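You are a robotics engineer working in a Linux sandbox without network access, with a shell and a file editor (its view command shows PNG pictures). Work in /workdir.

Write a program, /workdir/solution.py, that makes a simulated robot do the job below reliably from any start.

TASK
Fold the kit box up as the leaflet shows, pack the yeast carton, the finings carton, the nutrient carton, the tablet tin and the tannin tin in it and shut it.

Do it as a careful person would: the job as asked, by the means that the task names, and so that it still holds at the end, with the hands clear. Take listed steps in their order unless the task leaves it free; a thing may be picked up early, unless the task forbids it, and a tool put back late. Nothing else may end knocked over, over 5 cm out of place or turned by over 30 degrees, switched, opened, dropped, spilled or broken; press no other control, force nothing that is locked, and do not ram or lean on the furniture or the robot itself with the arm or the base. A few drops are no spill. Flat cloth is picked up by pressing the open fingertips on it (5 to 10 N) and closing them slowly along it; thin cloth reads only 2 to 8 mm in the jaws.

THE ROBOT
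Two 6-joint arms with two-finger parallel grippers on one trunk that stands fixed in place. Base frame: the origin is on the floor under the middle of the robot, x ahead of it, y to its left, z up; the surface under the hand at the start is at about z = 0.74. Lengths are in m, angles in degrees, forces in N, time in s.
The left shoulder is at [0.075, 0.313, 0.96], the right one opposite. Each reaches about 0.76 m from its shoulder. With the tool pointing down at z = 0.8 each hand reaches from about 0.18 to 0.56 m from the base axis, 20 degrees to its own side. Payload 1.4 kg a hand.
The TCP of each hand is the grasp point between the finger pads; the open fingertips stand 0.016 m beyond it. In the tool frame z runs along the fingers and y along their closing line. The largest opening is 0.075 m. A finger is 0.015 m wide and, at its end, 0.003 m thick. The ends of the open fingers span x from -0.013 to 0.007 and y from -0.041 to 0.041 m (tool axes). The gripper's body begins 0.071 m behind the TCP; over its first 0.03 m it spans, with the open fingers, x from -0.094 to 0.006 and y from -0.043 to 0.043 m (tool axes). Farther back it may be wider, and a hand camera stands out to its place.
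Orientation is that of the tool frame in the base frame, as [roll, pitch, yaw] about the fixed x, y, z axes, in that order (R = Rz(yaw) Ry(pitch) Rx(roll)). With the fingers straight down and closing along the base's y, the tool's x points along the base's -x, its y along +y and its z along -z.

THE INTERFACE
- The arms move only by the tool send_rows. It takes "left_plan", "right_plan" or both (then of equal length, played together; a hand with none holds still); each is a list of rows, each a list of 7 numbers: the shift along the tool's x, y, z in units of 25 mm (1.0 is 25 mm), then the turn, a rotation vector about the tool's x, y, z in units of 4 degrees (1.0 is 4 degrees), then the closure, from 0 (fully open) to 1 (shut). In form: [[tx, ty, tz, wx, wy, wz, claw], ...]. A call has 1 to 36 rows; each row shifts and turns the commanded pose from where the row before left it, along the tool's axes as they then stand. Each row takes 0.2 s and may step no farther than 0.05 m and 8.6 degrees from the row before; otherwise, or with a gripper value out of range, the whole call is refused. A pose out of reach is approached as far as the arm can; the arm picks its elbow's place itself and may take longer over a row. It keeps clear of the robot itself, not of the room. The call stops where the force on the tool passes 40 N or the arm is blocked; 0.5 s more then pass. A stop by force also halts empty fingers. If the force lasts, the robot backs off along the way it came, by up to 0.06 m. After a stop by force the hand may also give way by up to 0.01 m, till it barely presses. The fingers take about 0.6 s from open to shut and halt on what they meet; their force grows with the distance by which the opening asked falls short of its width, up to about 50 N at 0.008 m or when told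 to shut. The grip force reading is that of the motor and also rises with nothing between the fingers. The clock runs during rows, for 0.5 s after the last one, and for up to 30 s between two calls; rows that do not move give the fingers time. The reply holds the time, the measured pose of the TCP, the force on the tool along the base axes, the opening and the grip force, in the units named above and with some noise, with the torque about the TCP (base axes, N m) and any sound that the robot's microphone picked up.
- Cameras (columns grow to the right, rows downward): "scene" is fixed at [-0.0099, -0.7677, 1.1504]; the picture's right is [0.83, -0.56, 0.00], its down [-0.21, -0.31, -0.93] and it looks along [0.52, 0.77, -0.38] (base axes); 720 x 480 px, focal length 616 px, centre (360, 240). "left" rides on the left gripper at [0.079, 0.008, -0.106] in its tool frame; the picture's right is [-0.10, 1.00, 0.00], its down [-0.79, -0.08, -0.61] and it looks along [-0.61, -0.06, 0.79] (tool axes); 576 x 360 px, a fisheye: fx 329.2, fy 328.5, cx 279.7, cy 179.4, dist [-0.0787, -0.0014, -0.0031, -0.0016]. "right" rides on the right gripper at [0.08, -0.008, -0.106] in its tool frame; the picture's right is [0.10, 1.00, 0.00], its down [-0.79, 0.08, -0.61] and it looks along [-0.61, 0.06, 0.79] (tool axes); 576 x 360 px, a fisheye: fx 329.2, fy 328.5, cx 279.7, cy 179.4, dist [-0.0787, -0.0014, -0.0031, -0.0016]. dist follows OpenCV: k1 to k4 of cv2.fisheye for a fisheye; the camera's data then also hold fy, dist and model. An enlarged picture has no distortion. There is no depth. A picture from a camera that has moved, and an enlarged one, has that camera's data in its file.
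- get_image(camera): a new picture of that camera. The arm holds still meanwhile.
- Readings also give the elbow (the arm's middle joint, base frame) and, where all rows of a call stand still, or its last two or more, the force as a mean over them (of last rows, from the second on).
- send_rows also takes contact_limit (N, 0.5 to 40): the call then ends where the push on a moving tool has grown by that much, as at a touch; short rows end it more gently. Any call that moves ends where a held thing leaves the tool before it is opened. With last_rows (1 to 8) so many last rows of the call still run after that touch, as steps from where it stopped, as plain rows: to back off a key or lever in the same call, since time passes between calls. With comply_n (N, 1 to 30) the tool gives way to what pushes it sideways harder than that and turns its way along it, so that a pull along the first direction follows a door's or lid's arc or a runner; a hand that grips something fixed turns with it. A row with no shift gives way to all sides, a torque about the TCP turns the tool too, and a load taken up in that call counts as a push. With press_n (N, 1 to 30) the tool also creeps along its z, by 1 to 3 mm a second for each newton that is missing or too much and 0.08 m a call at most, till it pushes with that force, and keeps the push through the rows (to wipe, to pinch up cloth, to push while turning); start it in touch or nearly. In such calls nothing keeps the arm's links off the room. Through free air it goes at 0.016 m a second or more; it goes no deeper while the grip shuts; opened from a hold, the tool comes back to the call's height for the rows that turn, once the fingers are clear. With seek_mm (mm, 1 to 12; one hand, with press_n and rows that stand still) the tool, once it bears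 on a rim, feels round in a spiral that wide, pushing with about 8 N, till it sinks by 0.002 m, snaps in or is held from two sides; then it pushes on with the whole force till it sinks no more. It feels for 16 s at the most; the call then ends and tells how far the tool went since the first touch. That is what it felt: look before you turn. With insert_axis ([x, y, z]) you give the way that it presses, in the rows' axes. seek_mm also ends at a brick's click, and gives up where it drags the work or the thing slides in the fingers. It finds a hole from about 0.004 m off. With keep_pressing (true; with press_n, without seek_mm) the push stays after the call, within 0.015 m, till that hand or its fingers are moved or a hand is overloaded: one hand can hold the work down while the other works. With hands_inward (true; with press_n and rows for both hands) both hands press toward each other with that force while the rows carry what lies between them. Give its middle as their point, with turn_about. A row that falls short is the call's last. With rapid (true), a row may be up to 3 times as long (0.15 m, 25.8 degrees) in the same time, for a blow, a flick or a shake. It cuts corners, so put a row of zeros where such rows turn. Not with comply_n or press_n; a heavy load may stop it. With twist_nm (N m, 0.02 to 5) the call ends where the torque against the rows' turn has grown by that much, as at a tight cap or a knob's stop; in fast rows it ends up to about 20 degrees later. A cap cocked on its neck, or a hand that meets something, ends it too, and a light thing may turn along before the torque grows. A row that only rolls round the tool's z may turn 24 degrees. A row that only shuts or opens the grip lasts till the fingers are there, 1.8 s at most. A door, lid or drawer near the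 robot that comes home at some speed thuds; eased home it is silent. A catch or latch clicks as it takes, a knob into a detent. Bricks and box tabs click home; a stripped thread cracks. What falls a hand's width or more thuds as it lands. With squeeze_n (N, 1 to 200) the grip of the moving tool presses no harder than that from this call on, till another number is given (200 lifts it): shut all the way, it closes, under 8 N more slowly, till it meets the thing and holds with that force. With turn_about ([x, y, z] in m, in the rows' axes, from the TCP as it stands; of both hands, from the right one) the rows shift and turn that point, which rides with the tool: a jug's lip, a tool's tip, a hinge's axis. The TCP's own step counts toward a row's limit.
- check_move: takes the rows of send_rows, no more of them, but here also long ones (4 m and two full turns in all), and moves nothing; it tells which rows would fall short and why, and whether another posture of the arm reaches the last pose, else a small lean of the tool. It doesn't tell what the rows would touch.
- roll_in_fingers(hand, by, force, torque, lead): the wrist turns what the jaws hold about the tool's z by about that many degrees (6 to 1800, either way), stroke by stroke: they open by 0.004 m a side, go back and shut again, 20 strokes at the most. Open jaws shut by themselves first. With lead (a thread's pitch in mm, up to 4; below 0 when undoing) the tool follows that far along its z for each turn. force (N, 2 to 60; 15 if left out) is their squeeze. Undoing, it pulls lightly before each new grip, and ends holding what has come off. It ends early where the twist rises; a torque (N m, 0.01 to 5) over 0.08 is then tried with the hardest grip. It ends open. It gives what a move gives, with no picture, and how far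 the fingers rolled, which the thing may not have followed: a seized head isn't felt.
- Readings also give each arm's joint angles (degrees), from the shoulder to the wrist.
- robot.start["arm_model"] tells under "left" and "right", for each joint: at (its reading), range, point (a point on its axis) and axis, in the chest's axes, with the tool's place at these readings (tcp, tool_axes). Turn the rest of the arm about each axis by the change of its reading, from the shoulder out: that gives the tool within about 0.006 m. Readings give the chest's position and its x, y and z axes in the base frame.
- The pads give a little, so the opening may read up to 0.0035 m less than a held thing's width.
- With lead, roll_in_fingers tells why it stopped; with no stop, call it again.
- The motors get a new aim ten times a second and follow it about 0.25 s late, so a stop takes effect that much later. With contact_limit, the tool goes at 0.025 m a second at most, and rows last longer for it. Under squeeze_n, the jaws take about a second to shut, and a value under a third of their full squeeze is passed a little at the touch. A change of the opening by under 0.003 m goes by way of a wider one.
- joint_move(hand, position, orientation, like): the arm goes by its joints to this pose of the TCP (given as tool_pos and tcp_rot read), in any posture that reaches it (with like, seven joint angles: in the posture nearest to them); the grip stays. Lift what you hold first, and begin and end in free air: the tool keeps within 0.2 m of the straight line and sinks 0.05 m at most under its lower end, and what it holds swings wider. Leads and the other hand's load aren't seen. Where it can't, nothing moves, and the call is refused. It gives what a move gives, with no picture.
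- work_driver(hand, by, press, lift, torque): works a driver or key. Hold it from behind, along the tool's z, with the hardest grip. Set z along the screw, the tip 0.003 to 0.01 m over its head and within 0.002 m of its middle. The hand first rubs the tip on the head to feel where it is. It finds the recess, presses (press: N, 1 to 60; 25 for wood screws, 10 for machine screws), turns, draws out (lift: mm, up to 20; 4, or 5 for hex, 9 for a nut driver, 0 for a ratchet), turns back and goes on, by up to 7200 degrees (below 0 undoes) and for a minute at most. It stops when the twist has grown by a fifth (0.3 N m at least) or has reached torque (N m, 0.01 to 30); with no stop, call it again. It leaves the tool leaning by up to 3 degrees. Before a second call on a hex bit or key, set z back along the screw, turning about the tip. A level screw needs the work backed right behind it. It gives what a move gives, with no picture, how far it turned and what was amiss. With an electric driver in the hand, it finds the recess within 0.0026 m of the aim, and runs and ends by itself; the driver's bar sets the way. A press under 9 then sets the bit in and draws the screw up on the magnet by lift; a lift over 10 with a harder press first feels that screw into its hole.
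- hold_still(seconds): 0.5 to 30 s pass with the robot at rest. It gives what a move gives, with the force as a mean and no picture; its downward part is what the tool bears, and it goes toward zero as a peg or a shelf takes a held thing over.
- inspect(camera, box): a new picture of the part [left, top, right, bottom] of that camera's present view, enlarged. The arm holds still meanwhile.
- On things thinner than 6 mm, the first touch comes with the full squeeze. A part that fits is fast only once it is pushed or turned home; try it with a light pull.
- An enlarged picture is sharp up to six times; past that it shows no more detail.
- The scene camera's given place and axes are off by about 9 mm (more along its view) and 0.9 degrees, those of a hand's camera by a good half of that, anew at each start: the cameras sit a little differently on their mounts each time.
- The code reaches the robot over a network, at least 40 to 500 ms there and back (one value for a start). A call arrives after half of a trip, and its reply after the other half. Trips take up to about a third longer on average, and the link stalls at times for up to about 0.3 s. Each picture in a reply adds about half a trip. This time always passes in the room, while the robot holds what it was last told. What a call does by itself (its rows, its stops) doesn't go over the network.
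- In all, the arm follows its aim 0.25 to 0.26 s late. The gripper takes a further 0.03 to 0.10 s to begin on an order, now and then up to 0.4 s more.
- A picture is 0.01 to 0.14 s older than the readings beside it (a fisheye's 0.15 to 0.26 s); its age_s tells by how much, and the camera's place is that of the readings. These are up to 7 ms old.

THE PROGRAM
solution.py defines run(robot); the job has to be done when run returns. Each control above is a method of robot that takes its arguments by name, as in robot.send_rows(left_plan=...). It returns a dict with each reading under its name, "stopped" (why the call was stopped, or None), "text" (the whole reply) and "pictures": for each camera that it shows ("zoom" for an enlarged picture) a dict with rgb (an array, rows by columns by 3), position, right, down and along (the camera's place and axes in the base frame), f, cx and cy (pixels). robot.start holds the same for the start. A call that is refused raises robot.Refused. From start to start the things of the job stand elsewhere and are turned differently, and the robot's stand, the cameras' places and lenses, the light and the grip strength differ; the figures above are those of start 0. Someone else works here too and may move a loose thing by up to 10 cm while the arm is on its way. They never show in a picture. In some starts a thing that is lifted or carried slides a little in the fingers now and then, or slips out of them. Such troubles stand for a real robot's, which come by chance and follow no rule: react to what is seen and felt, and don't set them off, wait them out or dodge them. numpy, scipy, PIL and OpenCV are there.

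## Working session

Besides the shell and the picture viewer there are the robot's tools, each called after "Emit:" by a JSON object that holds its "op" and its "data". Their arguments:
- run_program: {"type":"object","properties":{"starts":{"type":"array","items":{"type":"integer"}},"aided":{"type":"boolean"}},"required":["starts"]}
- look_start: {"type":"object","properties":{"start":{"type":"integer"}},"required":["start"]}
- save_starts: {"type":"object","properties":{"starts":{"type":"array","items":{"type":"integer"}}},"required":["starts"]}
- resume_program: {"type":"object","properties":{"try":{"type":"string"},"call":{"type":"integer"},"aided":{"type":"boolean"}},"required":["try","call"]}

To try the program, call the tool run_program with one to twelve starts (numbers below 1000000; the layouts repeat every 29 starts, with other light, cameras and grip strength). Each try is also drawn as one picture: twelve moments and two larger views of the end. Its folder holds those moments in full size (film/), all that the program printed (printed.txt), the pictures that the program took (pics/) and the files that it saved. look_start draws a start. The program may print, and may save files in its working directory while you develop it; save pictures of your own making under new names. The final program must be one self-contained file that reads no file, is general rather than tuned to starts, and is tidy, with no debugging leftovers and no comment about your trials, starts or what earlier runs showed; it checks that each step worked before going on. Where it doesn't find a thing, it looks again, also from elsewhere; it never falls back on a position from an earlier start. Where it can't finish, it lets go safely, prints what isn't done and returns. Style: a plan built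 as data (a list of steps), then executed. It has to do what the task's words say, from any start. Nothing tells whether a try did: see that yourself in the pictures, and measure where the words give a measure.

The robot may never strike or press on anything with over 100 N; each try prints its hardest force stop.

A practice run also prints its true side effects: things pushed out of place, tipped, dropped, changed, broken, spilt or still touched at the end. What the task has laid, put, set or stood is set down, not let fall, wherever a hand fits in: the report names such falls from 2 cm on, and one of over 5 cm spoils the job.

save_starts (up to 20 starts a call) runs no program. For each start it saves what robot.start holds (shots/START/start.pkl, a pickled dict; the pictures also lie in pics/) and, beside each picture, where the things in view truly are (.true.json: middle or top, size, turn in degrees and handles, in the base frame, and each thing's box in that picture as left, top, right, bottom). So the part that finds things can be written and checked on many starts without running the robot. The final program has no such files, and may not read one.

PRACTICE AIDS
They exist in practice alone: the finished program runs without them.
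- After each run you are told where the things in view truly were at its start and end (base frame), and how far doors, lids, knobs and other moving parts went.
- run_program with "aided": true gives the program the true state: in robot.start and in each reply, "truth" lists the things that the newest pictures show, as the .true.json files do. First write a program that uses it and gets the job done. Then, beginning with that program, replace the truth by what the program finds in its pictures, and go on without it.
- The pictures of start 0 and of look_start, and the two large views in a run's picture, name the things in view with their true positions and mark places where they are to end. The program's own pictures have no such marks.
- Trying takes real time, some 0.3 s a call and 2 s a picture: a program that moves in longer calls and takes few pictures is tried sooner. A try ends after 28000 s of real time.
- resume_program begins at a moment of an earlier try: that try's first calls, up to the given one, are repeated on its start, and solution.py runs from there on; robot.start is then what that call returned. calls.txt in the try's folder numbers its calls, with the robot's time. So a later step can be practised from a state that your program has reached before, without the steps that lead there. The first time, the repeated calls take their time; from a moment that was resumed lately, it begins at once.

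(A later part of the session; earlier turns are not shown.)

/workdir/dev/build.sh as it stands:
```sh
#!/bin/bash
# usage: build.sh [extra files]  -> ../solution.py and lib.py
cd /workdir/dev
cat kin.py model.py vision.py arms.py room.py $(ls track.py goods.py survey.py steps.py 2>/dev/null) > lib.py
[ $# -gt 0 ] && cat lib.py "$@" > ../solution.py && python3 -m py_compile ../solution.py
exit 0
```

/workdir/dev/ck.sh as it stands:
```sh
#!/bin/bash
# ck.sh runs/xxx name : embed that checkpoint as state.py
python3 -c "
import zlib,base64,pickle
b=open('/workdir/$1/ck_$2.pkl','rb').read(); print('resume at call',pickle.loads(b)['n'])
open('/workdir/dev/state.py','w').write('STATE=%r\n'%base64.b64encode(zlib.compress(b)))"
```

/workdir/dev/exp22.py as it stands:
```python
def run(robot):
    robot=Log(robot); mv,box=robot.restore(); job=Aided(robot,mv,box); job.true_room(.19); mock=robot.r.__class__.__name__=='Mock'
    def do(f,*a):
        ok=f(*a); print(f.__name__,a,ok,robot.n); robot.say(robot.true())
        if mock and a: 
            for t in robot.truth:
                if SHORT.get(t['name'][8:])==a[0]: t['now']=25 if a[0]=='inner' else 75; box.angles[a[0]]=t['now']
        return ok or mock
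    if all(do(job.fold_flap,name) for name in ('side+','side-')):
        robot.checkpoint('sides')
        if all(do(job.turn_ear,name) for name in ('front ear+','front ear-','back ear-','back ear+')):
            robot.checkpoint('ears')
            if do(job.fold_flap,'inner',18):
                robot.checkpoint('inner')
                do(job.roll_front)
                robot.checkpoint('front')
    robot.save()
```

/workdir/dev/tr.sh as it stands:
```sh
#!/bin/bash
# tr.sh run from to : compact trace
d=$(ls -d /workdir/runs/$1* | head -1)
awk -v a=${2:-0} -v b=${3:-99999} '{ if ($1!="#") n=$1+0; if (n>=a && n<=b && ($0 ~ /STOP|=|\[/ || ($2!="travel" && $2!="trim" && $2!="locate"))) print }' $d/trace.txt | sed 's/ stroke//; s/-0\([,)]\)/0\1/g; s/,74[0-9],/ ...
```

```bash
cd /workdir/dev; cat vision.py survey.py exp17.py
```

```text
# ---------------------------------------------------------------- pictures
def project(picture, points):
    """Pixels of points given in the camera's frame."""
    x, y, z = points[..., 0], points[..., 1], points[..., 2]
    if picture.get('dist') is not None:
        radius = np.hypot(x, y) + 1e-12
        angle = np.arctan2(radius, z)
        k, square = picture['dist'], angle * angle
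        scale = angle * (1 + square * (k[0] + square * (k[1] + square * (k[2] + square * k[3])))) / radius
        scale = np.where(angle > 1.2, 1e4, scale)
    else:
        scale = 1 / np.maximum(z, 1e-5)
    return np.stack([picture['cx'] + picture['f'] * x * scale,
                     picture['cy'] + picture.get('fy', picture['f']) * y * scale], -1)


def rays(picture, pixels):
    """Unit rays, in the camera's frame, through pixels."""
    pixels = np.asarray(pixels, float)
    x = (pixels[..., 0] - picture['cx']) / picture['f']
    y = (pixels[..., 1] - picture['cy']) / picture.get('fy', picture['f'])
    radius = np.hypot(x, y) + 1e-12
    if picture.get('dist') is not None:
        grid, k = np.linspace(0, 1.35, 400), picture['dist']
        angle = np.interp(radius, grid * np.polyval([k[3], k[2], k[1], k[0], 1], grid ** 2), grid)
    else:
        angle = np.arctan(radius)
    return np.stack([x / radius * np.sin(angle), y / radius * np.sin(angle), np.cos(angle)], -1)


def sample(image, pixels):
    flat = np.clip(pixels.reshape(-1, pixels.shape[-2], 2) - 0.5, -1e4, 1e4).astype(np.float32)
    out = cv2.remap(image, flat[..., 0], flat[..., 1], cv2.INTER_LINEAR)
    return out.reshape(pixels.shape[:-1] + image.shape[2:])


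def channels(picture):
    """Per pixel: log brightness, redness (card is redder than the table), and whether it may be card or table."""
    logs = np.log(cv2.GaussianBlur(picture['rgb'].astype(np.float32), (0, 0), 0.6) + 2)
    light, warmth = logs.mean(2), logs[..., 0] - logs[..., 2]
    redness = logs[..., 0] + 0.45 * logs[..., 2] - 1.45 * logs[..., 1]
    bright = light > np.percentile(light, 60)
    other = (light < np.percentile(light, 80) - 0.5) & (warmth < np.median(warmth[bright]) - 0.2)
    other |= light < np.percentile(light, 80) - 1.7
    other = cv2.morphologyEx(other.astype(np.uint8), cv2.MORPH_OPEN, np.ones((7, 7), np.uint8))
    other = cv2.dilate(other, np.ones((7, 7), np.uint8))
    return np.dstack([light, redness, 1 - other.astype(np.float32)])


def make_edges():
    """Short pieces of the cut edges and creases: panel, middle, direction, outward normal, length, is a crease."""
    pieces = []
    for name, (parent, _, _, outline) in PANELS.items():
        for a, b in zip(np.array(outline), np.array(outline[1:] + outline[:1])):
            length = np.linalg.norm(b - a)
            if length < 0.018:
                continue
            along = (b - a) / length
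            outward = np.array([-along[1], along[0]])
            count = max(1, round(length / 0.026))
            for k in range(count):
                middle = a + along * length * (k + 0.5) / count
                beyond = [other for other in PANELS if other != name and cv2.pointPolygonTest(
                    np.float32(PANELS[other][3]), tuple(middle + 0.0007 * outward), False) > 0]
                if not beyond or beyond[0] == parent:
                    pieces.append((name, [*middle, CARD / 2], [*along, 0], [*outward, 0], length / count, bool(beyond)))
    return [np.array(column) for column in zip(*pieces)]


EDGE_PANEL, EDGE_MIDDLE, EDGE_ALONG, EDGE_OUT, EDGE_LENGTH, EDGE_CREASE = make_edges()
STEP = 0.0005


def flat_profiles(picture, image, camera, reach):
    """How much each edge piece of the flat blank shows at offsets up to reach; camera in the box frame."""
    slit = ~EDGE_CREASE & (np.abs(np.abs(EDGE_MIDDLE[:, 0]) - 0.103) < 0.0025) & (np.abs(EDGE_MIDDLE[:, 1]) < 0.135)
    use = np.flatnonzero(~slit & ~np.isin(EDGE_PANEL, ('top', 'inner')) | ~EDGE_CREASE & (EDGE_PANEL == 'inner'))
    middle, along, outward, folds = EDGE_MIDDLE[use].copy(), EDGE_ALONG[use], EDGE_OUT[use], EDGE_CREASE[use]
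    toward = camera[:3, 3] - middle
    facing = ~folds & ((toward * outward).sum(1) / toward[:, 2] * CARD > 0.0008)
    middle[~facing, 2] = CARD
    offsets = np.arange(-reach - 0.004, reach + 0.0041, STEP)
    points = (middle[:, None, None] + offsets[None, None, :, None] * outward[:, None, None]
              + (np.linspace(-0.45, 0.45, 16)[None, :] * EDGE_LENGTH[use, None])[..., None, None] * along[:, None, None])
    values = sample(image, project(picture, apply(inv(camera), points)))
    light, redness = values[..., 0].mean(1), values[..., 1].mean(1)
    clear = minimum_filter1d(values[..., 2].min(1), 15, axis=1) > 0.99
    rim = -gaussian_filter1d(redness, 2.0, order=1) * 250
    fold = gaussian_filter1d(320 * light - 400 * redness, 2.5, order=2)
    cut = gaussian_filter1d(light, 2.0, order=2) * 67
    answer = np.where(folds[:, None], fold, np.where(facing[:, None], cut, rim)) * clear
    return middle, along, outward, offsets, answer


def peaks(offsets, answer, reach, least=0.3):
    """The best offset of each profile and its weight (0 where there is none)."""
    best = np.argmax(answer * (1 - 0.5 * (offsets / (reach + 0.001)) ** 2) * (np.abs(offsets) <= reach), 1)
    best = np.clip(best, 1, len(offsets) - 2)
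    before, top, after = (answer[np.arange(len(best)), best + k] for k in (-1, 0, 1))
    good = (top > least) & (top >= before) & (top >= after) & (before != 0) & (after != 0)
    bend = np.minimum(before - 2 * top + after, -1e-9)
    return offsets[best] + STEP * np.clip(0.5 * (before - after) / bend, -1, 1), np.minimum(top, 1.0) * good


def edge_misses(seen, camera):
    """Distance (m) of each ray from the edge that it was matched with."""
    middle, along, ray, _ = seen
    across = np.cross(along, ray @ camera[:3, :3].T)
    return ((middle - camera[:3, 3]) * across).sum(1) / np.linalg.norm(across, axis=1)


def nudged(frame, change):
    return pose(rot(change[3:]) @ frame[:3, :3], frame[:3, 3] + change[:3])


def match_flat(picture, camera, reach):
    """Fit the camera (box frame) to the flat blank.  Returns it and the edge pieces that agree."""
    image = channels(picture)
    middle, _, outward, offsets, answer = flat_profiles(picture, image, camera, reach + 0.012)
    shown = np.flatnonzero(answer.any(1))
    if len(shown) < 12:
        return camera, None
    answer = gaussian_filter1d(np.clip(answer, 0, 1), 3)
    centre = middle[shown].mean(0)
    lever = middle - centre
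    grid = np.arange(-reach, reach + 1e-6, 0.002)
    shifts = np.stack(np.meshgrid(grid, grid), -1).reshape(-1, 2)
    best = (-1.0, None, None)
    for yaw, scale in itertools.product(np.linspace(-3, 3, 9) * reach, np.array([-1.2, 0, 1.2]) * reach):
        moved = (yaw * np.cross(lever, outward)[:, 2] + scale * (lever * outward).sum(1))[shown, None]
        index = np.clip(np.round((moved + outward[shown, :2] @ shifts.T - offsets[0]) / STEP), 0, len(offsets) - 1)
        score = answer[shown[:, None], index.astype(int)].sum(0)
        if score.max() > best[0]:
            best = (score.max(), shifts[score.argmax()], yaw)
    camera = inv(pose(position=[*best[1], 0]) @ about(centre, UP, np.degrees(best[2]))) @ camera
    for span in (0.010, 0.007, 0.005, 0.003, 0.003):
        middle, along, outward, offsets, answer = flat_profiles(picture, image, camera, span)
        offset, weight = peaks(offsets, answer, span)
        ray = apply(inv(camera), middle + offset[:, None] * outward)
        seen = [part[weight > 0] for part in (middle, along, ray, weight)]
        if len(seen[0]) < 12:
            return camera, None
        fit = least_squares(lambda x: np.r_[seen[3] * edge_misses(seen, nudged(camera, x)) * 1000, x[:3] / 0.03, x[3:] / 0.1],
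                            np.zeros(6), loss='cauchy', f_scale=span * 200, x_scale=[1, 1, 1, 4, 4, 4])
        camera = nudged(camera, fit.x)
    agree = np.abs(edge_misses(seen, camera)) < 0.0015
    return camera, [part[agree] for part in seen]


def table_grid(step):
    return np.stack(np.meshgrid(np.arange(0.0, 0.9, step), np.arange(-0.8, 0.7, step), indexing='ij'), -1)


def blank_candidates(views, table, count=4):
    """Likely places (x, y, yaw) of the flat blank; views are (picture, camera pose)."""
    step = 0.006
    grid = table_grid(step)
    points = np.dstack([grid, np.full(grid.shape[:2], table + CARD)])
    total = np.zeros(grid.shape[:2], np.float32)
    for picture, camera in views:
        values = sample(cv2.GaussianBlur(channels(picture), (0, 0), 1.2), project(picture, apply(inv(camera), points)))
        clear = (values[..., 2] > 0.99).astype(np.float32)
        if clear.sum() < 500:
            continue
        redness = values[..., 1] - np.median(values[..., 1][clear > 0])
        clear *= np.abs(redness) < 0.09
        around = cv2.GaussianBlur(redness * clear, (0, 0), 9) / (cv2.GaussianBlur(clear, (0, 0), 9) + 1e-6)
        total += np.clip(redness - around, -0.02, 0.02) * clear
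    found = []
    for yaw in np.radians(np.arange(0, 360, 4)):
        shape = np.zeros((141, 141), np.uint8)
        for _, _, _, outline in PANELS.values():
            corners = np.array(outline) @ rot([0, 0, yaw])[:2, :2].T / step + 70
            cv2.fillPoly(shape, [np.int32(np.round(corners[:, ::-1] * 8))], 1, shift=3)
        shape = shape.astype(np.float32)
        score = cv2.filter2D(total, -1, cv2.GaussianBlur(shape, (0, 0), 1) - cv2.GaussianBlur(shape, (0, 0), 7),
                             borderType=cv2.BORDER_CONSTANT)
        at = np.unravel_index(score.argmax(), score.shape)
        found.append((score.max(), np.array([*grid[at], yaw])))
    chosen = []
    for _, place in sorted(found, key=lambda f: -f[0]):
        if all(np.cos(place[2] - other[2]) < 0.96 or np.linalg.norm(place[:2] - other[:2]) > 0.05 for other in chosen):
            chosen.append(place)
    return chosen[:count]


def fingertip_rays(picture, mount, opening):
    """Rays to the two fingertips' corners in an enlarged hand picture, or None if they do not stand out."""
    grey = cv2.GaussianBlur(picture['rgb'].astype(np.float32).mean(2), (0, 0), 0.8)
    found = []
    for expected in project(picture, apply(inv(mount), fingertip_corners(opening))):
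        span = int(picture['f'] * 0.13)
        left, top = max(0, int(expected[0]) - span), max(0, int(expected[1]) - span)
        window = grey[top:top + 2 * span, left:left + 2 * span]
        dark, light = np.percentile(window, 4), np.median(window[:span // 2])
        if light < 1.6 * dark + 8:
            return None
        _, labels, stats, _ = cv2.connectedComponentsWithStats(cv2.morphologyEx(
            (window < 0.55 * dark + 0.45 * light).astype(np.uint8), cv2.MORPH_OPEN, np.ones((3, 3), np.uint8)))
        rows, columns = np.nonzero(labels == 1 + np.argmax(stats[1:, 4]))
        end = rows <= rows.min() + picture['f'] * 0.011
        if rows.min() < 2 or np.ptp(columns[end]) > picture['f'] * 0.04:
            return None
        found.append([left + columns[end].mean() + 0.5, top + rows.min()])
    return rays(picture, found)


def fingertip_corners(opening):
    return np.array([[0.006, s * (opening / 2 + 0.002), 0.0155] for s in (-1, 1)])


# ---------------------------------------------------------------- calibration
SIGHT = unit([-0.45, 0, 0.89])       # a free line of sight of the hand's camera, over the fingertips
STAND = np.array([[-0.3, -0.455, 0.825], [0.155, 0.455, 0.882]])      # the robot's own shoulder board
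ERROR_SPREAD = np.r_[[0.04] * 6, np.radians([1e-3, 0.1, 0.08, 0.3, 0.3, 0.01]), np.radians([0.15] + [0.08] * 5),
                     [0.005] * 3, [0.006] * 3]
ERROR_PRIOR = np.r_[[0.0] * 6, np.radians([0, 0.05, 0.03, 0.3, 0.2, 0]), np.radians([-0.2] + [-0.08] * 5), [0.0] * 6]


def stand_clearance(arm, points):
    """Distance of the hand from the robot's shoulder board and from its own arm's foot."""
    board = np.linalg.norm(np.maximum(0, np.maximum(STAND[0] - points, points - STAND[1])), axis=1)
    foot = np.linalg.norm(points[:, :2] - arm.chain.points[0, :2], axis=1) - 0.06
    return min(board.min(), np.where(points[:, 2] > STAND[1, 2], foot, 1.0).min())


def beyond_box(box, points):
    """How far points reach past the flat blank's far side, toward the leaflet that leans back there."""
    local = apply(inv(box.frame()), points)
    far = np.sign(np.cos(box.place[2]))
    return (far * local[:, 0] - SIDE_END - 0.35 * local[:, 2]).max()


class Survey:
    """Finds the arms' errors and the blank's place together, from many pictures of the flat blank."""

    def __init__(self, mover, box):
        self.mover, self.box = mover, box
        self.views, self.tips, self.pictures = [], {}, {}
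        self.table = box.table

    def poses(self, arm, count):
        """Reachable, safe and widely different joint poses from which the hand's camera sees the blank."""
        random = np.random.default_rng(0)
        base, found = arm.chain.points[0], []
        for _ in range(900):
            target = apply(self.box.frame(), [random.uniform(-0.06, 0.06), random.uniform(-0.12, 0.22), 0])
            outward = unit(np.r_[target[:2] - base[:2], 0])
            tool = hand(np.zeros(3), np.r_[random.uniform(-0.55, 0.55, 2), -1], turn(UP, random.uniform(-105, 105)) @ -outward)
            sight = tool[:3, :3] @ SIGHT
            tool[:3, 3] = target - sight * random.uniform(0.22, 0.36) - tool[:3, :3] @ arm.seat[:3, 3]
            if sight[2] > -0.62:
                continue
            points = hand_points(tool, FULL_OPENING)
            if points[:, 2].min() < self.table + 0.075 or beyond_box(self.box, points) > 0 \
                    or stand_clearance(arm, points) < 0.05:
                continue
            q, miss = arm.solve(tool, seed_for(arm, tool), 0.12)
            if miss < 1e-3:
                found.append(q)
            if len(found) >= 70:
                break
        chosen = [arm.joints()]
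        while found and len(chosen) <= count:
            apart = [min(np.linalg.norm((q - c) * [1.5, 1, 1, 1, 1.5, 0.6]) for c in chosen) for q in found]
            chosen.append(found.pop(int(np.argmax(apart))))
        order = [chosen.pop(0)]
        while chosen:
            order.append(chosen.pop(int(np.argmin([np.abs(q - order[-1]).max() for q in chosen]))))
        return order[1:]

    def match(self, arm, state, picture, reach):
        _, seen = match_flat(picture, inv(self.box.frame()) @ arm.camera(state), reach)
        if seen is not None and seen[3].sum() > 16:
            self.views.append((arm, state, seen))

    def settle(self, arm):
        """Fit, and leave out the views that do not agree with the rest."""
        while True:
            self.adjust(arm)
            own, scatter = [view for view in self.views if view[0] is arm], self.scatter(arm)
            if len(own) < 3 or max(scatter) < 0.002:
                return len(own)
            self.views = [view for view in self.views if view is not own[int(np.argmax(scatter))]]

    def review(self, arm):
        """Match all of an arm's pictures again, now that its errors are known."""
        self.views = [view for view in self.views if view[0] is not arm]
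        for state, picture in self.pictures[arm]:
            self.match(arm, state, picture, 0.012)
        return self.settle(arm)

    def look(self, arm):
        picture = self.mover.robot.get_image(camera=arm.side)['pictures'][arm.side]
        self.pictures.setdefault(arm, []).append((arm.state(), picture))
        self.match(arm, arm.state(), picture, 0.036 if sum(view[0] is arm for view in self.views) < 4 else 0.016)
        if len(self.tips.get(arm, [])) < 2:
            zoom = self.mover.robot.inspect(camera=arm.side, box=[140, 40, 420, 260])['pictures']['zoom']
            tips = fingertip_rays(zoom, arm.mount(), arm.opening)
            if tips is not None:
                self.tips.setdefault(arm, []).append((tips, arm.opening))
        self.settle(arm)

    def adjust(self, *arms):
        """Least squares over these arms' errors, and over the blank's place if the right arm is among them."""
        free_box = any(arm.side == 'right' for arm in arms)
        views = [view for view in self.views if view[0] in arms]
        spread = np.r_[np.tile(ERROR_SPREAD, len(arms)), [0.05, 0.05, 0.2, 0.002] if free_box else []]
        prior = np.r_[np.tile(ERROR_PRIOR, len(arms)), [*self.box.place, self.table] if free_box else []]
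        now = np.r_[np.concatenate([arm.errors for arm in arms]), [*self.box.place, self.box.table] if free_box else []]

        def misses(x):
            errors = {arm: x[24 * k:24 * k + 24] for k, arm in enumerate(arms)}
            to_box = inv(pose(rot([0, 0, x[-2]]), [x[-4], x[-3], x[-1]]) if free_box else self.box.frame())
            parts = [seen[3] * edge_misses(seen, to_box @ arm.camera(state, errors[arm])) * 1000
                     for arm, state, seen in views]
            parts = [part / (1 + (part / 2.0) ** 2) ** 0.25 * 0.5 for part in parts]
            for arm in arms:
                for tips, opening in self.tips.get(arm, []):
                    corners = apply(inv(arm.mount(errors[arm])), fingertip_corners(opening))
                    parts.append(np.cross(tips, corners).ravel() / 0.0004)
            return np.concatenate(parts + [(x - prior) / spread])

        x = least_squares(misses, now, x_scale=spread, max_nfev=8).x
        for k, arm in enumerate(arms):
            arm.errors = x[24 * k:24 * k + 24]
        if free_box:
            self.box.place, self.box.table = x[-4:-1], x[-1]

    def scatter(self, arm):
        """Root mean square miss (m) of each of the arm's views."""
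        return [np.sqrt(np.mean(edge_misses(seen, inv(self.box.frame()) @ arm.camera(state)) ** 2))
                for owner, state, seen in self.views if owner is arm]


def seed_for(arm, tool):
    return arm.chain.inverse(tool[None])[0][0]
def press_to(job, arm, way_at, want, rounds=2):
    """Raise or ease the push till the reading is the wanted one."""
    ask = want
    for _ in range(rounds):
        if abs(arm.force[2] - want) < 1.5: break
        ask += np.clip(want - arm.force[2], -6, 6)
        job.mover.follow(arm, [way_at(ask)], rest=2)
    return ask

def pinch2(job, arm, name, L, al, mode, F=20, N=14, pin=0.013, pull=3, lean=45):
    mv, robot, box = job.mover, job.robot, job.box
    job.locate(); c, lean = job.creases(arm, name, L, (al,), pin, (lean, 40, 35, 30))
    O = min(0.075, L + pin + .005)
    job.set_down(arm, c, -3, O, F - 4, .7); out = [job.st(arm, c, name)]
    ask = press_to(job, arm, lambda f: c.way(-3, O, f - 4, .7), F - 4) + 4 if 0 else F
    ask = press_to(job, arm, lambda f: c.way(-3, O, f, .75), F, 3) if not mv.follow(arm, [c.way(-3, O, F - 2, .75)], rest=2) else F
    c.pin = c.measure(arm)[0]
    def W(t, span, opening, share, pl=pull):
        w = c.way(t, span, ask, share, pull=pl); w.opening = opening; return w
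    if mode == 'pos':
        for _ in range(2):
            if not mv.follow(arm, [W(-3, c.span(0, 0), L - .014, .8, 0)], rest=6, squeeze_n=6): break
        out.append(job.st(arm, c, name)); o = arm.opening - (N - 4) / 4300
        c.pin = c.measure(arm)[0]
        mv.follow(arm, [W(-3, arm.opening, o, .9)], rest=5, squeeze_n=200)
    else:
        o = L - .014
        for _ in range(2):
            if not mv.follow(arm, [W(-3, c.span(0, 0), o, .85)], rest=6, squeeze_n=N): break
    out.append(job.st(arm, c, name)); c.pin = c.measure(arm)[0]; span = arm.opening
    for ts in ((0, 4, 8, 12), (16, 20, 25), np.linspace(30, lean, 4)):
        mv.follow(arm, [W(t, span, o, min(1, .9 + t / 40)) for t in ts]); out.append(job.st(arm, c, name)); t = ts[-1]
        if robot.ang(name) < t / 2: break
    mv.follow(arm, [c.way(t, O, 6) for t in (t, t, *np.linspace(t, 0, 8))], squeeze_n=8); mv.line(arm, c.way(0, O, lift=.07), .015, free=True)
    print(name, mode, F, N, f'ask{ask:.0f}', ', '.join(out), '->', robot.ang(name), robot.true()['box'][:2])

def calibrate(robot):
    mv=Mover(robot); robot.mover=mv
    b=[t for t in robot.truth if t['name']=='kit box'][0]
    box=Box(*b['centre'][:2],np.radians(b['yaw']),0.74); robot.box=box; job=Job(robot,mv,box)
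    sv=Survey(mv,box)
    for arm,other,n in ((job.right,job.left,13),(job.left,job.right,12)):
        job.park(other)
        for q in sv.poses(arm,n):
            mv.swing(arm,q,FULL_OPENING); sv.look(arm)
        k=len(sv.scatter(arm)); sv.review(arm)
        print('err',np.degrees(arm.errors[:6]),arm.errors[18:21]*1000,'views',k,'scatter',np.array(sv.scatter(arm))*1000)
    print('box',box.place[:2]*1000,np.degrees(box.place[2]),box.table,b['centre'],b['yaw'])
    job.park(job.left); robot.sync()
    robot.checkpoint('cal')
    return job

def run(robot):
    robot=Log(robot); job=calibrate(robot)
    modes=('pos','sq') if robot.truebox()[0]<.37 else ('sq','pos')
    for k,(name,L,al) in enumerate((('side-',.0485,0),('side+',.0485,0),('wing-',.04,.222),('wing+',.04,.222),('flap',.04,0))):
        pinch2(job,job.right,name,L,al,modes[k%2])
    robot.save()
```

```bash
cd /workdir/dev; ls ../runs | tail -12; ./ck.sh runs/033_start12 sides; ./build.sh dbg.py state.py exp22.py; timeout 500 python3 mock.py runs/033_start12 146 | tail; grep '#' /tmp/mock/trace.txt | cut -c1-150
```

```text
024_start4
025_start4
026_start4
027_start12
027_start8
028_start12
029_start12
030_start12
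031_start12
032_start12
033_start12
034_start12
resume at call 146
turn_ear ('front ear+',) True 156
turn_ear ('front ear-',) False 195
turn_ear ('back ear-',) False 236
turn_ear ('back ear+',) True 236
CHECKPOINT ears call 236
fold_flap ('inner', 18) False 562
CHECKPOINT inner call 562
roll_front () None 608
CHECKPOINT front call 608
mock calls 395
# {box: (415, -81, 742, 172.0, 0), side+: 63.0, front ear+: 82.7, back ear+: 73.6, inner: 0.3, side-: 61.8, back ear-: -1.4, front ear-: 0.5}
# {box: (415, -81, 742, 172.0, 0), side+: 75, front ear+: 82.7, back ear+: 73.6, inner: 0.3, side-: 61.8, back ear-: -1.4, front ear-: 0.5}
# front ear+ left 0.16 0.00 [ -0. 200.   5.]
# {box: (415, -81, 742, 172.0, 0), side+: 75, front ear+: 82.7, back ear+: 73.6, inner: 0.3, side-: 75, back ear-: -1.4, front ear-: 0.5}
# front ear- left 0.08 0.08 [ -0. 200.   5.]
# front ear- left 0.08 0.08 [ -0. 200.   5.]
# front ear- left 0.08 0.08 [ -0. 200.   5.]
# {box: (415, -81, 742, 172.0, 0), side+: 75, front ear+: 75, back ear+: 73.6, inner: 0.3, side-: 75, back ear-: -1.4, front ear-: 0.5}
# back ear- right 0.13 0.03 [ -0. -60.   5.]
# back ear- right 0.13 0.03 [ -0. -60.   5.]
# back ear- right 0.13 0.03 [ -0. -60.   5.]
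# {box: (415, -81, 742, 172.0, 0), side+: 75, front ear+: 75, back ear+: 73.6, inner: 0.3, side-: 75, back ear-: -1.4, front ear-: 75}
# {box: (415, -81, 742, 172.0, 0), side+: 75, front ear+: 75, back ear+: 73.6, inner: 0.3, side-: 75, back ear-: 75, front ear-: 75}
# arrange [-0.16] [0.03] [-20. -30.   0.] 10.00
# inner right 49 [-0.16] [   0. -137.    0.] [-1. -0. -0.]
# arrange [-0.16] [0.03] [-20. -30.   0.] 10.00
# inner right 49 [-0.16] [   0. -137.    0.] [-1. -0. -0.]
# arrange [-0.16] [0.03] [-20. -30.   0.] 10.00
# inner right 49 [-0.16] [   0. -137.    0.] [-1. -0. -0.]
# arrange [-0.16] [0.03] [-20. -30.   0.] 10.00
# inner right 49 [-0.16] [   0. -137.    0.] [-1. -0. -0.]
# arrange [-0.16] [0.03] [-20. -30.   0.] 10.00
# inner right 49 [-0.16] [   0. -137.    0.] [-1. -0. -0.]
# arrange [-0.16] [0.03] [-20. -30.   0.] 10.00
# inner right 49 [-0.16] [   0. -137.    0.] [-1. -0. -0.]
# arrange [-0.16] [0.03] [-20. -30.   0.] 10.00
# inner right 49 [-0.16] [   0. -137.    0.] [-1. -0. -0.]
# arrange [-0.16] [0.03] [-20. -30.   0.] 10.00
# inner right 49 [-0.16] [   0. -137.    0.] [-1. -0. -0.]
# arrange [-0.16] [0.03] [-20. -30.   0.] 10.00
# inner right 49 [-0.16] [   0. -137.    0.] [-1. -0. -0.]
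# arrange [-0.16] [0.03] [-20. -30.   0.] 10.00
# inner right 49 [-0.16] [   0. -137.    0.] [-1. -0. -0.]
# arrange [-0.16] [0.03] [-20. -30.   0.] 10.00
# inner right 49 [-0.16] [   0. -137.    0.] [-1. -0. -0.]
# arrange [-0.16] [0.03] [-20. -30.   0.] 10.00
# inner right 49 [-0.16] [   0. -137.    0.] [-1. -0. -0.]
# arrange [-0.16] [0.03] [-20. -30.   0.] 10.00
# inner right 49 [-0.16] [   0. -137.    0.] [-1. -0. -0.]
# arrange [-0.16] [0.03] [-20. -30.   0.] 10.00
# inner right 49 [-0.16] [   0. -137.    0.] [-1. -0. -0.]
# {box: (415, -81, 742, 172.0, 0), side+: 75, front ear+: 75, back ear+: 75, inner: 0.3, side-: 75, back ear-: 75, front ear-: 75}
# arrange [-0.02] [0.1] [-20. -60.   0.] 10.00
# front -0.02 37 0.00 1
# {box: (415, -81, 742, 172.0, 0), side+: 75, front ear+: 75, back ear+: 75, inner: 25, side-: 75, back ear-: 75, front ear-: 75}
```

Emit:
{"op": "resume_program", "data": {"try": "033_start12", "call": 146, "aided": true}}

```text
start 12: the program ran to its end; ended at 689 s after 181 calls; force stops 0; side effects: kit box inner is still touched; picture: runs/035_start12/film.png
truly, at the start (base frame, m): kit box middle [0.392, -0.08, 0.741], turned 173.0 degrees; yeast carton middle [0.502, 0.306, 0.754], turned -12.0 degrees; kit box inside top [0.392, -0.082, 0.743], turned 173.0 degrees; finings carton middle [0.528, 0.227, 0.755], turned -12.0 degrees; nutrient carton middle [0.472, 0.165, 0.755], turned -12.0 degrees; tablet tin middle [0.594, 0.287, 0.755], turned -12.0 degrees; tannin tin middle [0.564, 0.146, 0.755], turned -12.0 degrees; kit box right side middle [0.267, -0.064, 0.741], turned to 0.0 degrees (shut 90.0, open 0.0); kit box right front ear middle [0.281, 0.042, 0.741], turned to -0.0 degrees (shut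 90.0, open 0.0); kit box right back ear middle [0.254, -0.169, 0.741], turned to 0.0 degrees (shut 90.0, open 0.0); kit box front wall middle [0.406, 0.025, 0.741], turned to -0.0 degrees (shut 90.0, open 0.0); kit box wall top middle [0.409, 0.053, 0.741], turned to -0.0 degrees (shut 90.0, open 0.0); kit box inner wall middle [0.413, 0.08, 0.741], turned to -0.0 degrees (shut 90.0, open 0.0); kit box back wall middle [0.379, -0.186, 0.741], turned to -0.0 degrees (shut 90.0, open 0.0); kit box right lid wing middle [0.251, -0.274, 0.741], turned to 0.0 degrees (shut 90.0, open 0.0); kit box left side middle [0.518, -0.096, 0.741], turned to 0.0 degrees (shut 90.0, open 0.0)
truly, at the end (base frame, m): kit box middle [0.389, -0.14, 0.741], turned -180.0 degrees; yeast carton middle [0.509, 0.331, 0.754], turned -11.0 degrees; kit box inside top [0.389, -0.142, 0.743], turned -180.0 degrees; finings carton middle [0.537, 0.253, 0.755], turned -11.0 degrees; nutrient carton middle [0.483, 0.19, 0.755], turned -11.0 degrees; tablet tin middle [0.602, 0.313, 0.755], turned -11.0 degrees; tannin tin middle [0.574, 0.172, 0.755], turned -11.0 degrees; kit box inner wall middle [0.389, -0.07, 0.816], turned to 40.7 degrees (shut 90.0, open 0.0); kit box wall top middle [0.389, -0.055, 0.794], turned to 4.2 degrees (shut 90.0, open 0.0); kit box front wall middle [0.389, -0.057, 0.766], turned to 85.2 degrees (shut 90.0, open 0.0); kit box right front ear middle [0.295, -0.064, 0.779], turned to 94.6 degrees (shut 90.0, open 0.0); kit box left front ear middle [0.483, -0.064, 0.779], turned to 94.3 degrees (shut 90.0, open 0.0); kit box right side middle [0.272, -0.14, 0.761], turned to 51.5 degrees (shut 90.0, open 0.0); kit box left back ear middle [0.485, -0.226, 0.777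], turned to 74.6 degrees (shut 90.0, open 0.0); kit box left side middle [0.506, -0.14, 0.761], turned to 52.6 degrees (shut 90.0, open 0.0); kit box back wall middle [0.389, -0.247, 0.742], turned to 0.1 degrees (shut 90.0, open 0.0)
truly, parts that move: kit box right side turns from 90 (shut) to 0 (open) degrees: 0 at the start, 0 to 122.6 on the way, 51.5 at the end; kit box right front ear turns from 90 (shut) to 0 (open) degrees: -0 at the start, -0 to 159 on the way, 94.6 at the end; kit box right back ear turns from 90 (shut) to 0 (open) degrees: 0 at the start, 0 to 138.3 on the way, 71.9 at the end; kit box front wall turns from 90 (shut) to 0 (open) degrees: -0 at the start, -1.2 to 129 on the way, 85.2 at the end; kit box wall top turns from 90 (shut) to 0 (open) degrees: -0 at the start, -3.9 to 16.5 on the way, 4.2 at the end; kit box inner wall turns from 90 (shut) to 0 (open) degrees: -0 at the start, -0 to 76 on the way, 40.7 at the end; kit box back wall turns from 90 (shut) to 0 (open) degrees: -0 at the start, -0.8 to 0.5 on the way, 0.1 at the end; kit box right lid wing turns from 90 (shut) to 0 (open) degrees: 0 at the start, 0 to 0.1 on the way, 0.1 at the end
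fold_flap ('side+',) True 146
fold_flap ('side-',) True 146
CHECKPOINT sides call 146
turn_ear ('front ear+',) True 156
turn_ear ('front ear-',) True 197
turn_ear ('back ear-',) True 208
turn_ear ('back ear+',) True 218
CHECKPOINT ears call 218
fold_flap ('inner', 18) True 293
CHECKPOINT inner call 293
roll_front () None 327
CHECKPOINT front call 327
```

```bash
cd /workdir/dev; ./tr.sh 035 146 330 170; ls ../runs/035_start12/pics | tail -20
```

```text
147 travel R(-1,201,55) m(-1,1,3) z(9,-28) F(2,-1,0) o0.0 g26 box=425,-81,175,0 side+=70 side-=70
149 hold_down R(5,201,1) m(5,1,-4) z(11,-28) F(0,0,15) o0.0 g25
152 turn_ear L(159,-113,10) m(6,2,-1) z(1,1) F(0,0,2) o0.0 g46
153 turn_ear L(83,-55,20) m(3,3,1) z(1,1) F(1,-2,1) o0.0 g45 side+=65 fe+=151
154 turn_ear L(80,-101,81) m(0,2,0) z(0,1) F(0,1,0) o0.0 g46 fe+=80
155 let_up R(6,199,74) m(0,-2,4) z(10,-29) F(0,0,-1) o0.0 g25
# {box: (425, -81, 742, 175.0, 0), side+: 65.1, front ear+: 79.9, back ear+: 1.0, side-: 70.4, wing-: 0.4, back ear-: -1.1}
# arrange [0.07] [0.12] [-20.   0.   0.] 0.00
161 slide R(111,0,22) m(0,0,0) z(-25,0) F(0,0,2) o29.8 g0
162 squeeze R(109,0,22) m(-2,-1,0) z(-26,0) F(0,0,1) o2.2 g59 side+=63
163 slide R(110,0,26) m(1,2,1) z(-25,1) F(-1,-1,-2) o2.5 g20 box=403,-83,175,1
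165 slide R(108,-3,22) m(0,-1,0) z(-25,0) F(-1,0,1) o30.3 g0 box=402,-83,175,0
166 slide R(112,3,76) m(-1,1,4) z(-25,0) F(0,1,-2) o30.3 g0 box=407,-81,174,0
# front ear- left 0.08 0.08 [ -0. 200.   5.]
170 hold_down R(4,202,1) m(4,2,-4) z(10,-28) F(0,1,15) o0.1 g46
173 turn_ear L(-164,-114,14) m(-3,0,3) z(-19,16) F(-1,0,1) o0.0 g45 side-=68
174 turn_ear L(-120,-77,41) m(-35,-21,23) z(-25,13) F(1,-7,4) o0.0 g46 box=405,-81,174,0 side-=77 fe-=6
175 turn_ear L(-87,-112,82) m(-3,0,1) z(-19,17) F(0,0,-1) o0.0 g45
176 let_up R(1,201,73) m(-2,0,2) z(10,-29) F(0,0,-1) o0.1 g45 side-=72
# front ear- left 0.08 0.08 [ -0. 200.   5.]
180 hold_down R(-2,202,2) m(-2,2,-3) z(9,-28) F(0,1,14) o0.1 g45
183 turn_ear L(-159,-121,15) m(-1,-1,3) z(-18,17) F(0,1,0) o0.0 g45
184 turn_ear L(-119,-77,41) m(-32,-23,23) z(-25,13) F(2,-9,5) o0.0 g45 box=401,-81,175,0 side-=82
185 turn_ear L(-89,-112,80) m(0,-1,0) z(-18,17) F(0,-1,-1) o0.0 g45
186 let_up R(-2,200,73) m(-1,-2,2) z(9,-29) F(0,0,-1) o0.1 g45 side-=72
# front ear- left 0.08 0.08 [ -0. 200.   5.]
190 hold_down R(-1,203,1) m(-1,3,-4) z(9,-27) F(-1,2,17) o0.1 g46
193 turn_ear L(-158,-121,16) m(-1,0,4) z(-18,17) F(0,-1,1) o0.0 g45 side-=70
194 turn_ear L(-92,-55,24) m(-10,0,6) z(-20,17) F(3,-3,1) o0.0 g44 side-=66 fe-=141
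195 turn_ear L(-83,-111,79) m(-2,1,-1) z(-17,17) F(0,0,-1) o0.0 g46 fe-=75
196 let_up R(0,204,71) m(0,0,0) z(9,-27) F(1,0,-1) o0.1 g45
# {box: (400, -81, 742, 175.0, 0), side+: 63.6, front ear+: 79.8, back ear+: 0.9, front: 0.3, top: 1.3, inner: 1.3, side-: 66.2, wing-: 0.4, back ear-: -1.1, front ear-: 
# back ear- right 0.13 0.03 [  0. -60.   5.]
200 hold_down L(5,-64,1) m(5,-4,-3) z(-16,24) F(1,-2,17) o0.0 g45
201 hold_down L(4,-63,2) m(4,-2,-2) z(-16,24) F(1,-2,14) o0.0 g45
204 turn_ear R(-138,114,7) m(3,0,-4) z(0,0) F(-1,0,1) o0.1 g45
205 turn_ear R(-90,60,24) m(-12,-3,4) z(-2,-1) F(3,2,0) o0.1 g45 side-=68 be-=144
206 turn_ear R(-84,93,88) m(-3,-3,5) z(-1,0) F(0,0,-1) o0.1 g46 be-=76
207 let_up L(3,-60,73) m(-2,2,2) z(-16,25) F(0,0,0) o0.0 g45
# {box: (400, -81, 742, 175.0, 0), side+: 63.6, front ear+: 79.5, back ear+: 0.9, front: 0.3, top: 1.3, inner: 1.3, side-: 67.1, wing-: 0.4, back ear-: 75.7, front ear-: 
# back ear+ right 0.15 0.01 [  -0. -165.    5.]
211 hold_down L(0,-167,1) m(0,-1,-3) z(10,28) F(0,0,15) o0.0 g45
214 turn_ear R(151,116,7) m(5,1,-3) z(1,1) F(0,1,2) o0.1 g45
215 turn_ear R(81,61,21) m(0,0,1) z(0,0) F(1,2,1) o0.1 g45 side+=69 be+=138
216 turn_ear R(79,99,88) m(-5,-2,4) z(-1,0) F(1,0,-1) o0.1 g45 side+=68 be+=73
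217 let_up L(-1,-165,70) m(-1,1,-1) z(10,29) F(0,-1,-2) o0.0 g45
# {box: (400, -81, 742, 175.0, 0), side+: 67.6, front ear+: 79.4, back ear+: 72.9, side-: 67.1, wing-: 0.4, back ear-: 75.7, front ear-: 74.7}
# arrange [-0.19] [0.03] [  0. -30.   0.] 10.00
221 slide R(111,-2,22) m(1,-2,0) z(-22,0) F(0,0,1) o29.9 g0
224 squeeze R(109,-1,21) m(1,1,-1) z(-22,1) F(0,0,-1) o2.5 g58 box=398,-81,176,0
225 slide R(108,2,22) m(4,1,-4) z(-22,1) F(0,-2,0) o2.5 g20 box=394,-111,-175,0
226 trim R(108,1,25) m(1,1,-1) z(-22,0) F(-1,-2,-1) o2.5 g20 box=397,-111,-175,1
227 slide R(108,0,22) m(1,0,0) z(-22,0) F(0,0,1) o30.4 g0 box=397,-111,-175,0
228 slide R(113,5,73) m(0,0,1) z(-22,-1) F(0,0,-2) o30.4 g0 box=403,-108,-176,0
# inner right 49 [0.] [   0. -137.    0.] [1. 0. 0.]
235 R(-6,-164,9) m(-6,-1,1) z(-1,2) F(4,5,0) o64.5 g0
238 R(5,-162,0) m(5,1,-1) z(1,4) F(0,-1,16) o64.3 g0
239 R(5,-162,-1) m(5,0,-10) z(1,4) F(3,3,20) o64.3 g0
240 squeeze R(6,-159,-2) m(6,-2,-12) z(0,3) F(-1,-5,16) o48.6 g17 box=403,-106,-176,0
241 R(6,-162,-2) m(6,-4,-12) z(0,3) F(3,-2,15) o45.4 g17
242 R(15,-153,17) m(4,10,-13) z(1,-46) F(1,2,13) o40.1 g0 box=412,-116,-177,0 inner=5 side-=74 fe-=116
243 R(14,-156,13) m(3,2,-8) z(1,-26) F(2,1,4) o40.4 g0 side-=70 fe-=84
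244 R(14,-167,58) m(3,-2,-1) z(0,0) F(3,3,0) o64.4 g0 box=412,-119,-177,0 fe-=75
# arrange [-0.] [0.04] [-20.   0.   0.] 0.00
248 slide L(111,3,27) m(1,3,5) z(-23,1) F(0,1,1) o29.8 g0
251 squeeze L(109,2,23) m(-1,2,1) z(-23,0) F(-1,3,0) o2.7 g15 side+=65
252 slide L(109,1,23) m(-6,3,-1) z(-24,0) F(-1,4,0) o2.7 g20 box=397,-118,-176,0
253 trim L(109,1,25) m(0,-2,0) z(-23,0) F(-1,4,-1) o2.7 g20 box=390,-115,-177,0
254 slide L(110,2,21) m(2,-1,-1) z(-23,0) F(0,-1,1) o30.5 g0
255 slide L(110,4,69) m(1,0,-3) z(-23,0) F(0,0,-1) o30.5 g0
# inner right 49 [0.04] [   0. -137.    0.] [1. 0. 0.]
261 R(-2,-166,9) m(-2,-2,0) z(0,2) F(2,2,0) o64.2 g0
264 R(3,-163,1) m(3,0,-1) z(0,3) F(0,0,16) o64.0 g0
265 R(3,-163,-1) m(3,1,-11) z(1,4) F(2,4,16) o64.0 g0
266 squeeze R(3,-161,-2) m(3,-3,-10) z(0,3) F(0,-5,16) o45.6 g15 box=390,-113,-177,0
267 R(5,-155,18) m(3,7,-11) z(1,-46) F(-1,1,12) o40.0 g0 box=389,-123,-178,0 top=-2 inner=12 side-=73 fe-=116
268 R(4,-159,13) m(3,0,-6) z(1,-25) F(2,1,4) o40.2 g0 side-=70 fe-=77
269 R(4,-170,57) m(2,-2,0) z(0,0) F(3,2,0) o64.0 g0 box=390,-126,-178,0 fe-=75
# arrange [0.04] [0.04] [0. 0. 0.] 0.00
271 R(6,-162,4) m(6,2,-4) z(1,3) F(2,1,0) o64.0 g0
274 R(3,-165,0) m(3,-2,-1) z(0,3) F(0,0,17) o63.9 g0
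275 R(3,-165,0) m(3,1,-10) z(0,3) F(2,3,6) o63.9 g0
276 squeeze R(2,-161,0) m(2,-5,-7) z(-1,3) F(-1,-3,11) o43.7 g12 box=390,-123,-178,0
277 R(4,-157,19) m(2,3,-8) z(1,-47) F(0,0,10) o39.7 g0 box=389,-131,-179,0 top=-4 side-=74 fe-=115
278 R(3,-162,12) m(2,1,-5) z(1,-23) F(3,1,6) o39.5 g0 side-=71 fe-=75
279 R(5,-172,53) m(3,-1,-3) z(0,0) F(3,3,0) o63.6 g0 box=389,-134,-179,0 top=-1 inner=16
# arrange [0.04] [0.04] [0. 0. 0.] 0.00
# inner right 49 [0.04] [   0. -137.    0.] [1. 0. 0.]
284 R(6,-160,4) m(6,3,-4) z(1,4) F(2,3,0) o63.8 g0
287 R(3,-163,1) m(3,0,-1) z(0,3) F(1,1,14) o63.7 g0
288 R(3,-162,0) m(3,1,-9) z(0,3) F(2,2,5) o63.7 g0
289 squeeze R(3,-160,0) m(2,-4,-6) z(0,3) F(-1,-3,10) o43.0 g16 box=389,-131,-179,0
290 R(5,-158,22) m(2,-1,-4) z(1,-42) F(0,2,2) o42.4 g0 box=389,-136,-180,0 inner=23 side-=69 fe-=109 STOP row 12 (right hand): the held thing lef
291 R(3,-158,10) m(0,4,-6) z(1,-18) F(2,1,4) o38.4 g0 inner=19 fe-=75
292 R(-2,-170,59) m(-5,-2,3) z(-1,2) F(4,3,0) o66.1 g0 box=389,-140,180,0
# {box: (389, -140, 742, 180.0, 0), side+: 65.1, front ear+: 78.7, back ear+: 71.9, inner: 18.9, side-: 68.4, wing-: 0.5, back ear-: 74.7, front ear-: 74.7}
# front 0.13 45 0.03 1
296 hold_down R(14,27,1) m(14,12,-5) z(-15,-21) F(-1,-1,17) o0.0 g46
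299 roll_fron L(31,-201,10) m(1,-1,-2) z(0,45) F(0,0,1) o0.0 g45
302 roll_fron L(27,-182,4) m(-3,-8,2) z(0,45) F(2,-7,8) o0.0 g45
303 roll_fron L(29,-154,23) m(-2,5,1) z(0,46) F(-1,-3,0) o0.0 g45 front=5 top=5 inner=38
304 roll_fron L(29,-133,55) m(-1,2,0) z(0,46) F(0,-3,-2) o0.0 g44 front=32 top=7
305 roll_fron L(30,-103,70) m(0,5,-1) z(1,47) F(1,-4,-1) o0.0 g45 front=60
306 roll_fron L(31,-76,77) m(0,3,1) z(0,46) F(2,-4,1) o0.0 g45 fe+=86 front=82 inner=35 fe-=86
307 zoom inspect
308 roll_fron L(31,-63,72) m(1,10,4) z(0,47) F(3,-4,3) o29.0 g0 fe+=104 front=95 top=5 inner=33 fe-=104
309 roll_fron L(29,-58,65) m(-1,11,10) z(0,47) F(2,-6,8) o43.0 g0 fe+=122 front=101 fe-=125
310 roll_fron get_image
311 roll_fron get_image side+=63 fe+=124 fe-=127
312 roll_fron L(28,-50,53) m(-2,15,5) z(-1,36) F(2,-3,6) o46.1 g1 side+=59 fe+=148 front=110 top=7 inner=40 side-=60
313 roll_fron L(27,-45,44) m(-3,18,3) z(-1,26) F(1,-4,6) o44.3 g1 side+=51 fe+=156 front=117 top=10 inner=47 side-=51
314 roll_fron get_image
315 roll_fron get_image
316 roll_fron L(27,-42,36) m(-3,22,1) z(-1,14) F(3,-7,7) o39.2 g2 box=389,-140,-180,0 side+=45 fe+=159 front=122 top=16 inner=57 side-=45
317 roll_fron L(26,-39,33) m(-4,28,5) z(-1,5) F(3,-7,6) o36.2 g7 side+=38 fe+=154 front=126 top=14 inner=66 side-=38
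318 roll_fron L(26,-43,32) m(-5,29,12) z(-1,6) F(-1,-1,10) o24.4 g10 side+=35 fe+=159 front=127 top=12 inner=76 side-=35
319 roll_fron get_image
320 roll_fron get_image
321 squeeze L(25,-44,43) m(-5,35,21) z(-1,8) F(-1,-1,9) o0.1 g9 box=389,-140,180,0 side+=33 fe+=148 front=129 top=8 inner=43 side-=33 STOP row 7 (left hand): the held thi
322 squeeze L(25,-43,44) m(-6,36,22) z(-1,8) F(1,-2,7) o0.1 g8
323 roll_fron get_image
324 roll_fron get_image
325 roll_fron L(23,-56,41) m(-7,23,20) z(-1,6) F(0,1,8) o30.0 g1 inner=48
326 roll_fron L(28,-84,79) m(-2,-6,-11) z(1,-1) F(0,0,-1) o30.0 g0 box=389,-140,-180,0 side+=51 fe+=95 front=86 top=4 inner=41 side-=52
327 let_up R(-25,22,133) m(-35,-3,58) z(-27,-26) F(0,-1,-1) o0.0 g46 fe-=94
# {box: (389, -140, 741, -180.0, 0), side+: 51.5, front ear+: 94.7, back ear+: 71.9, front: 85.2, top: 4.2, inner: 40.7, side-: 52.6, wing-: 0.5, back ear-: 74.6, front e
347_left.json
347_left.png
356_zoom.json
356_zoom.png
360_left.json
360_left.png
361_right.json
361_right.png
364_left.json
364_left.png
365_right.json
365_right.png
369_left.json
369_left.png
370_right.json
370_right.png
373_left.json
373_left.png
374_right.json
374_right.png
```

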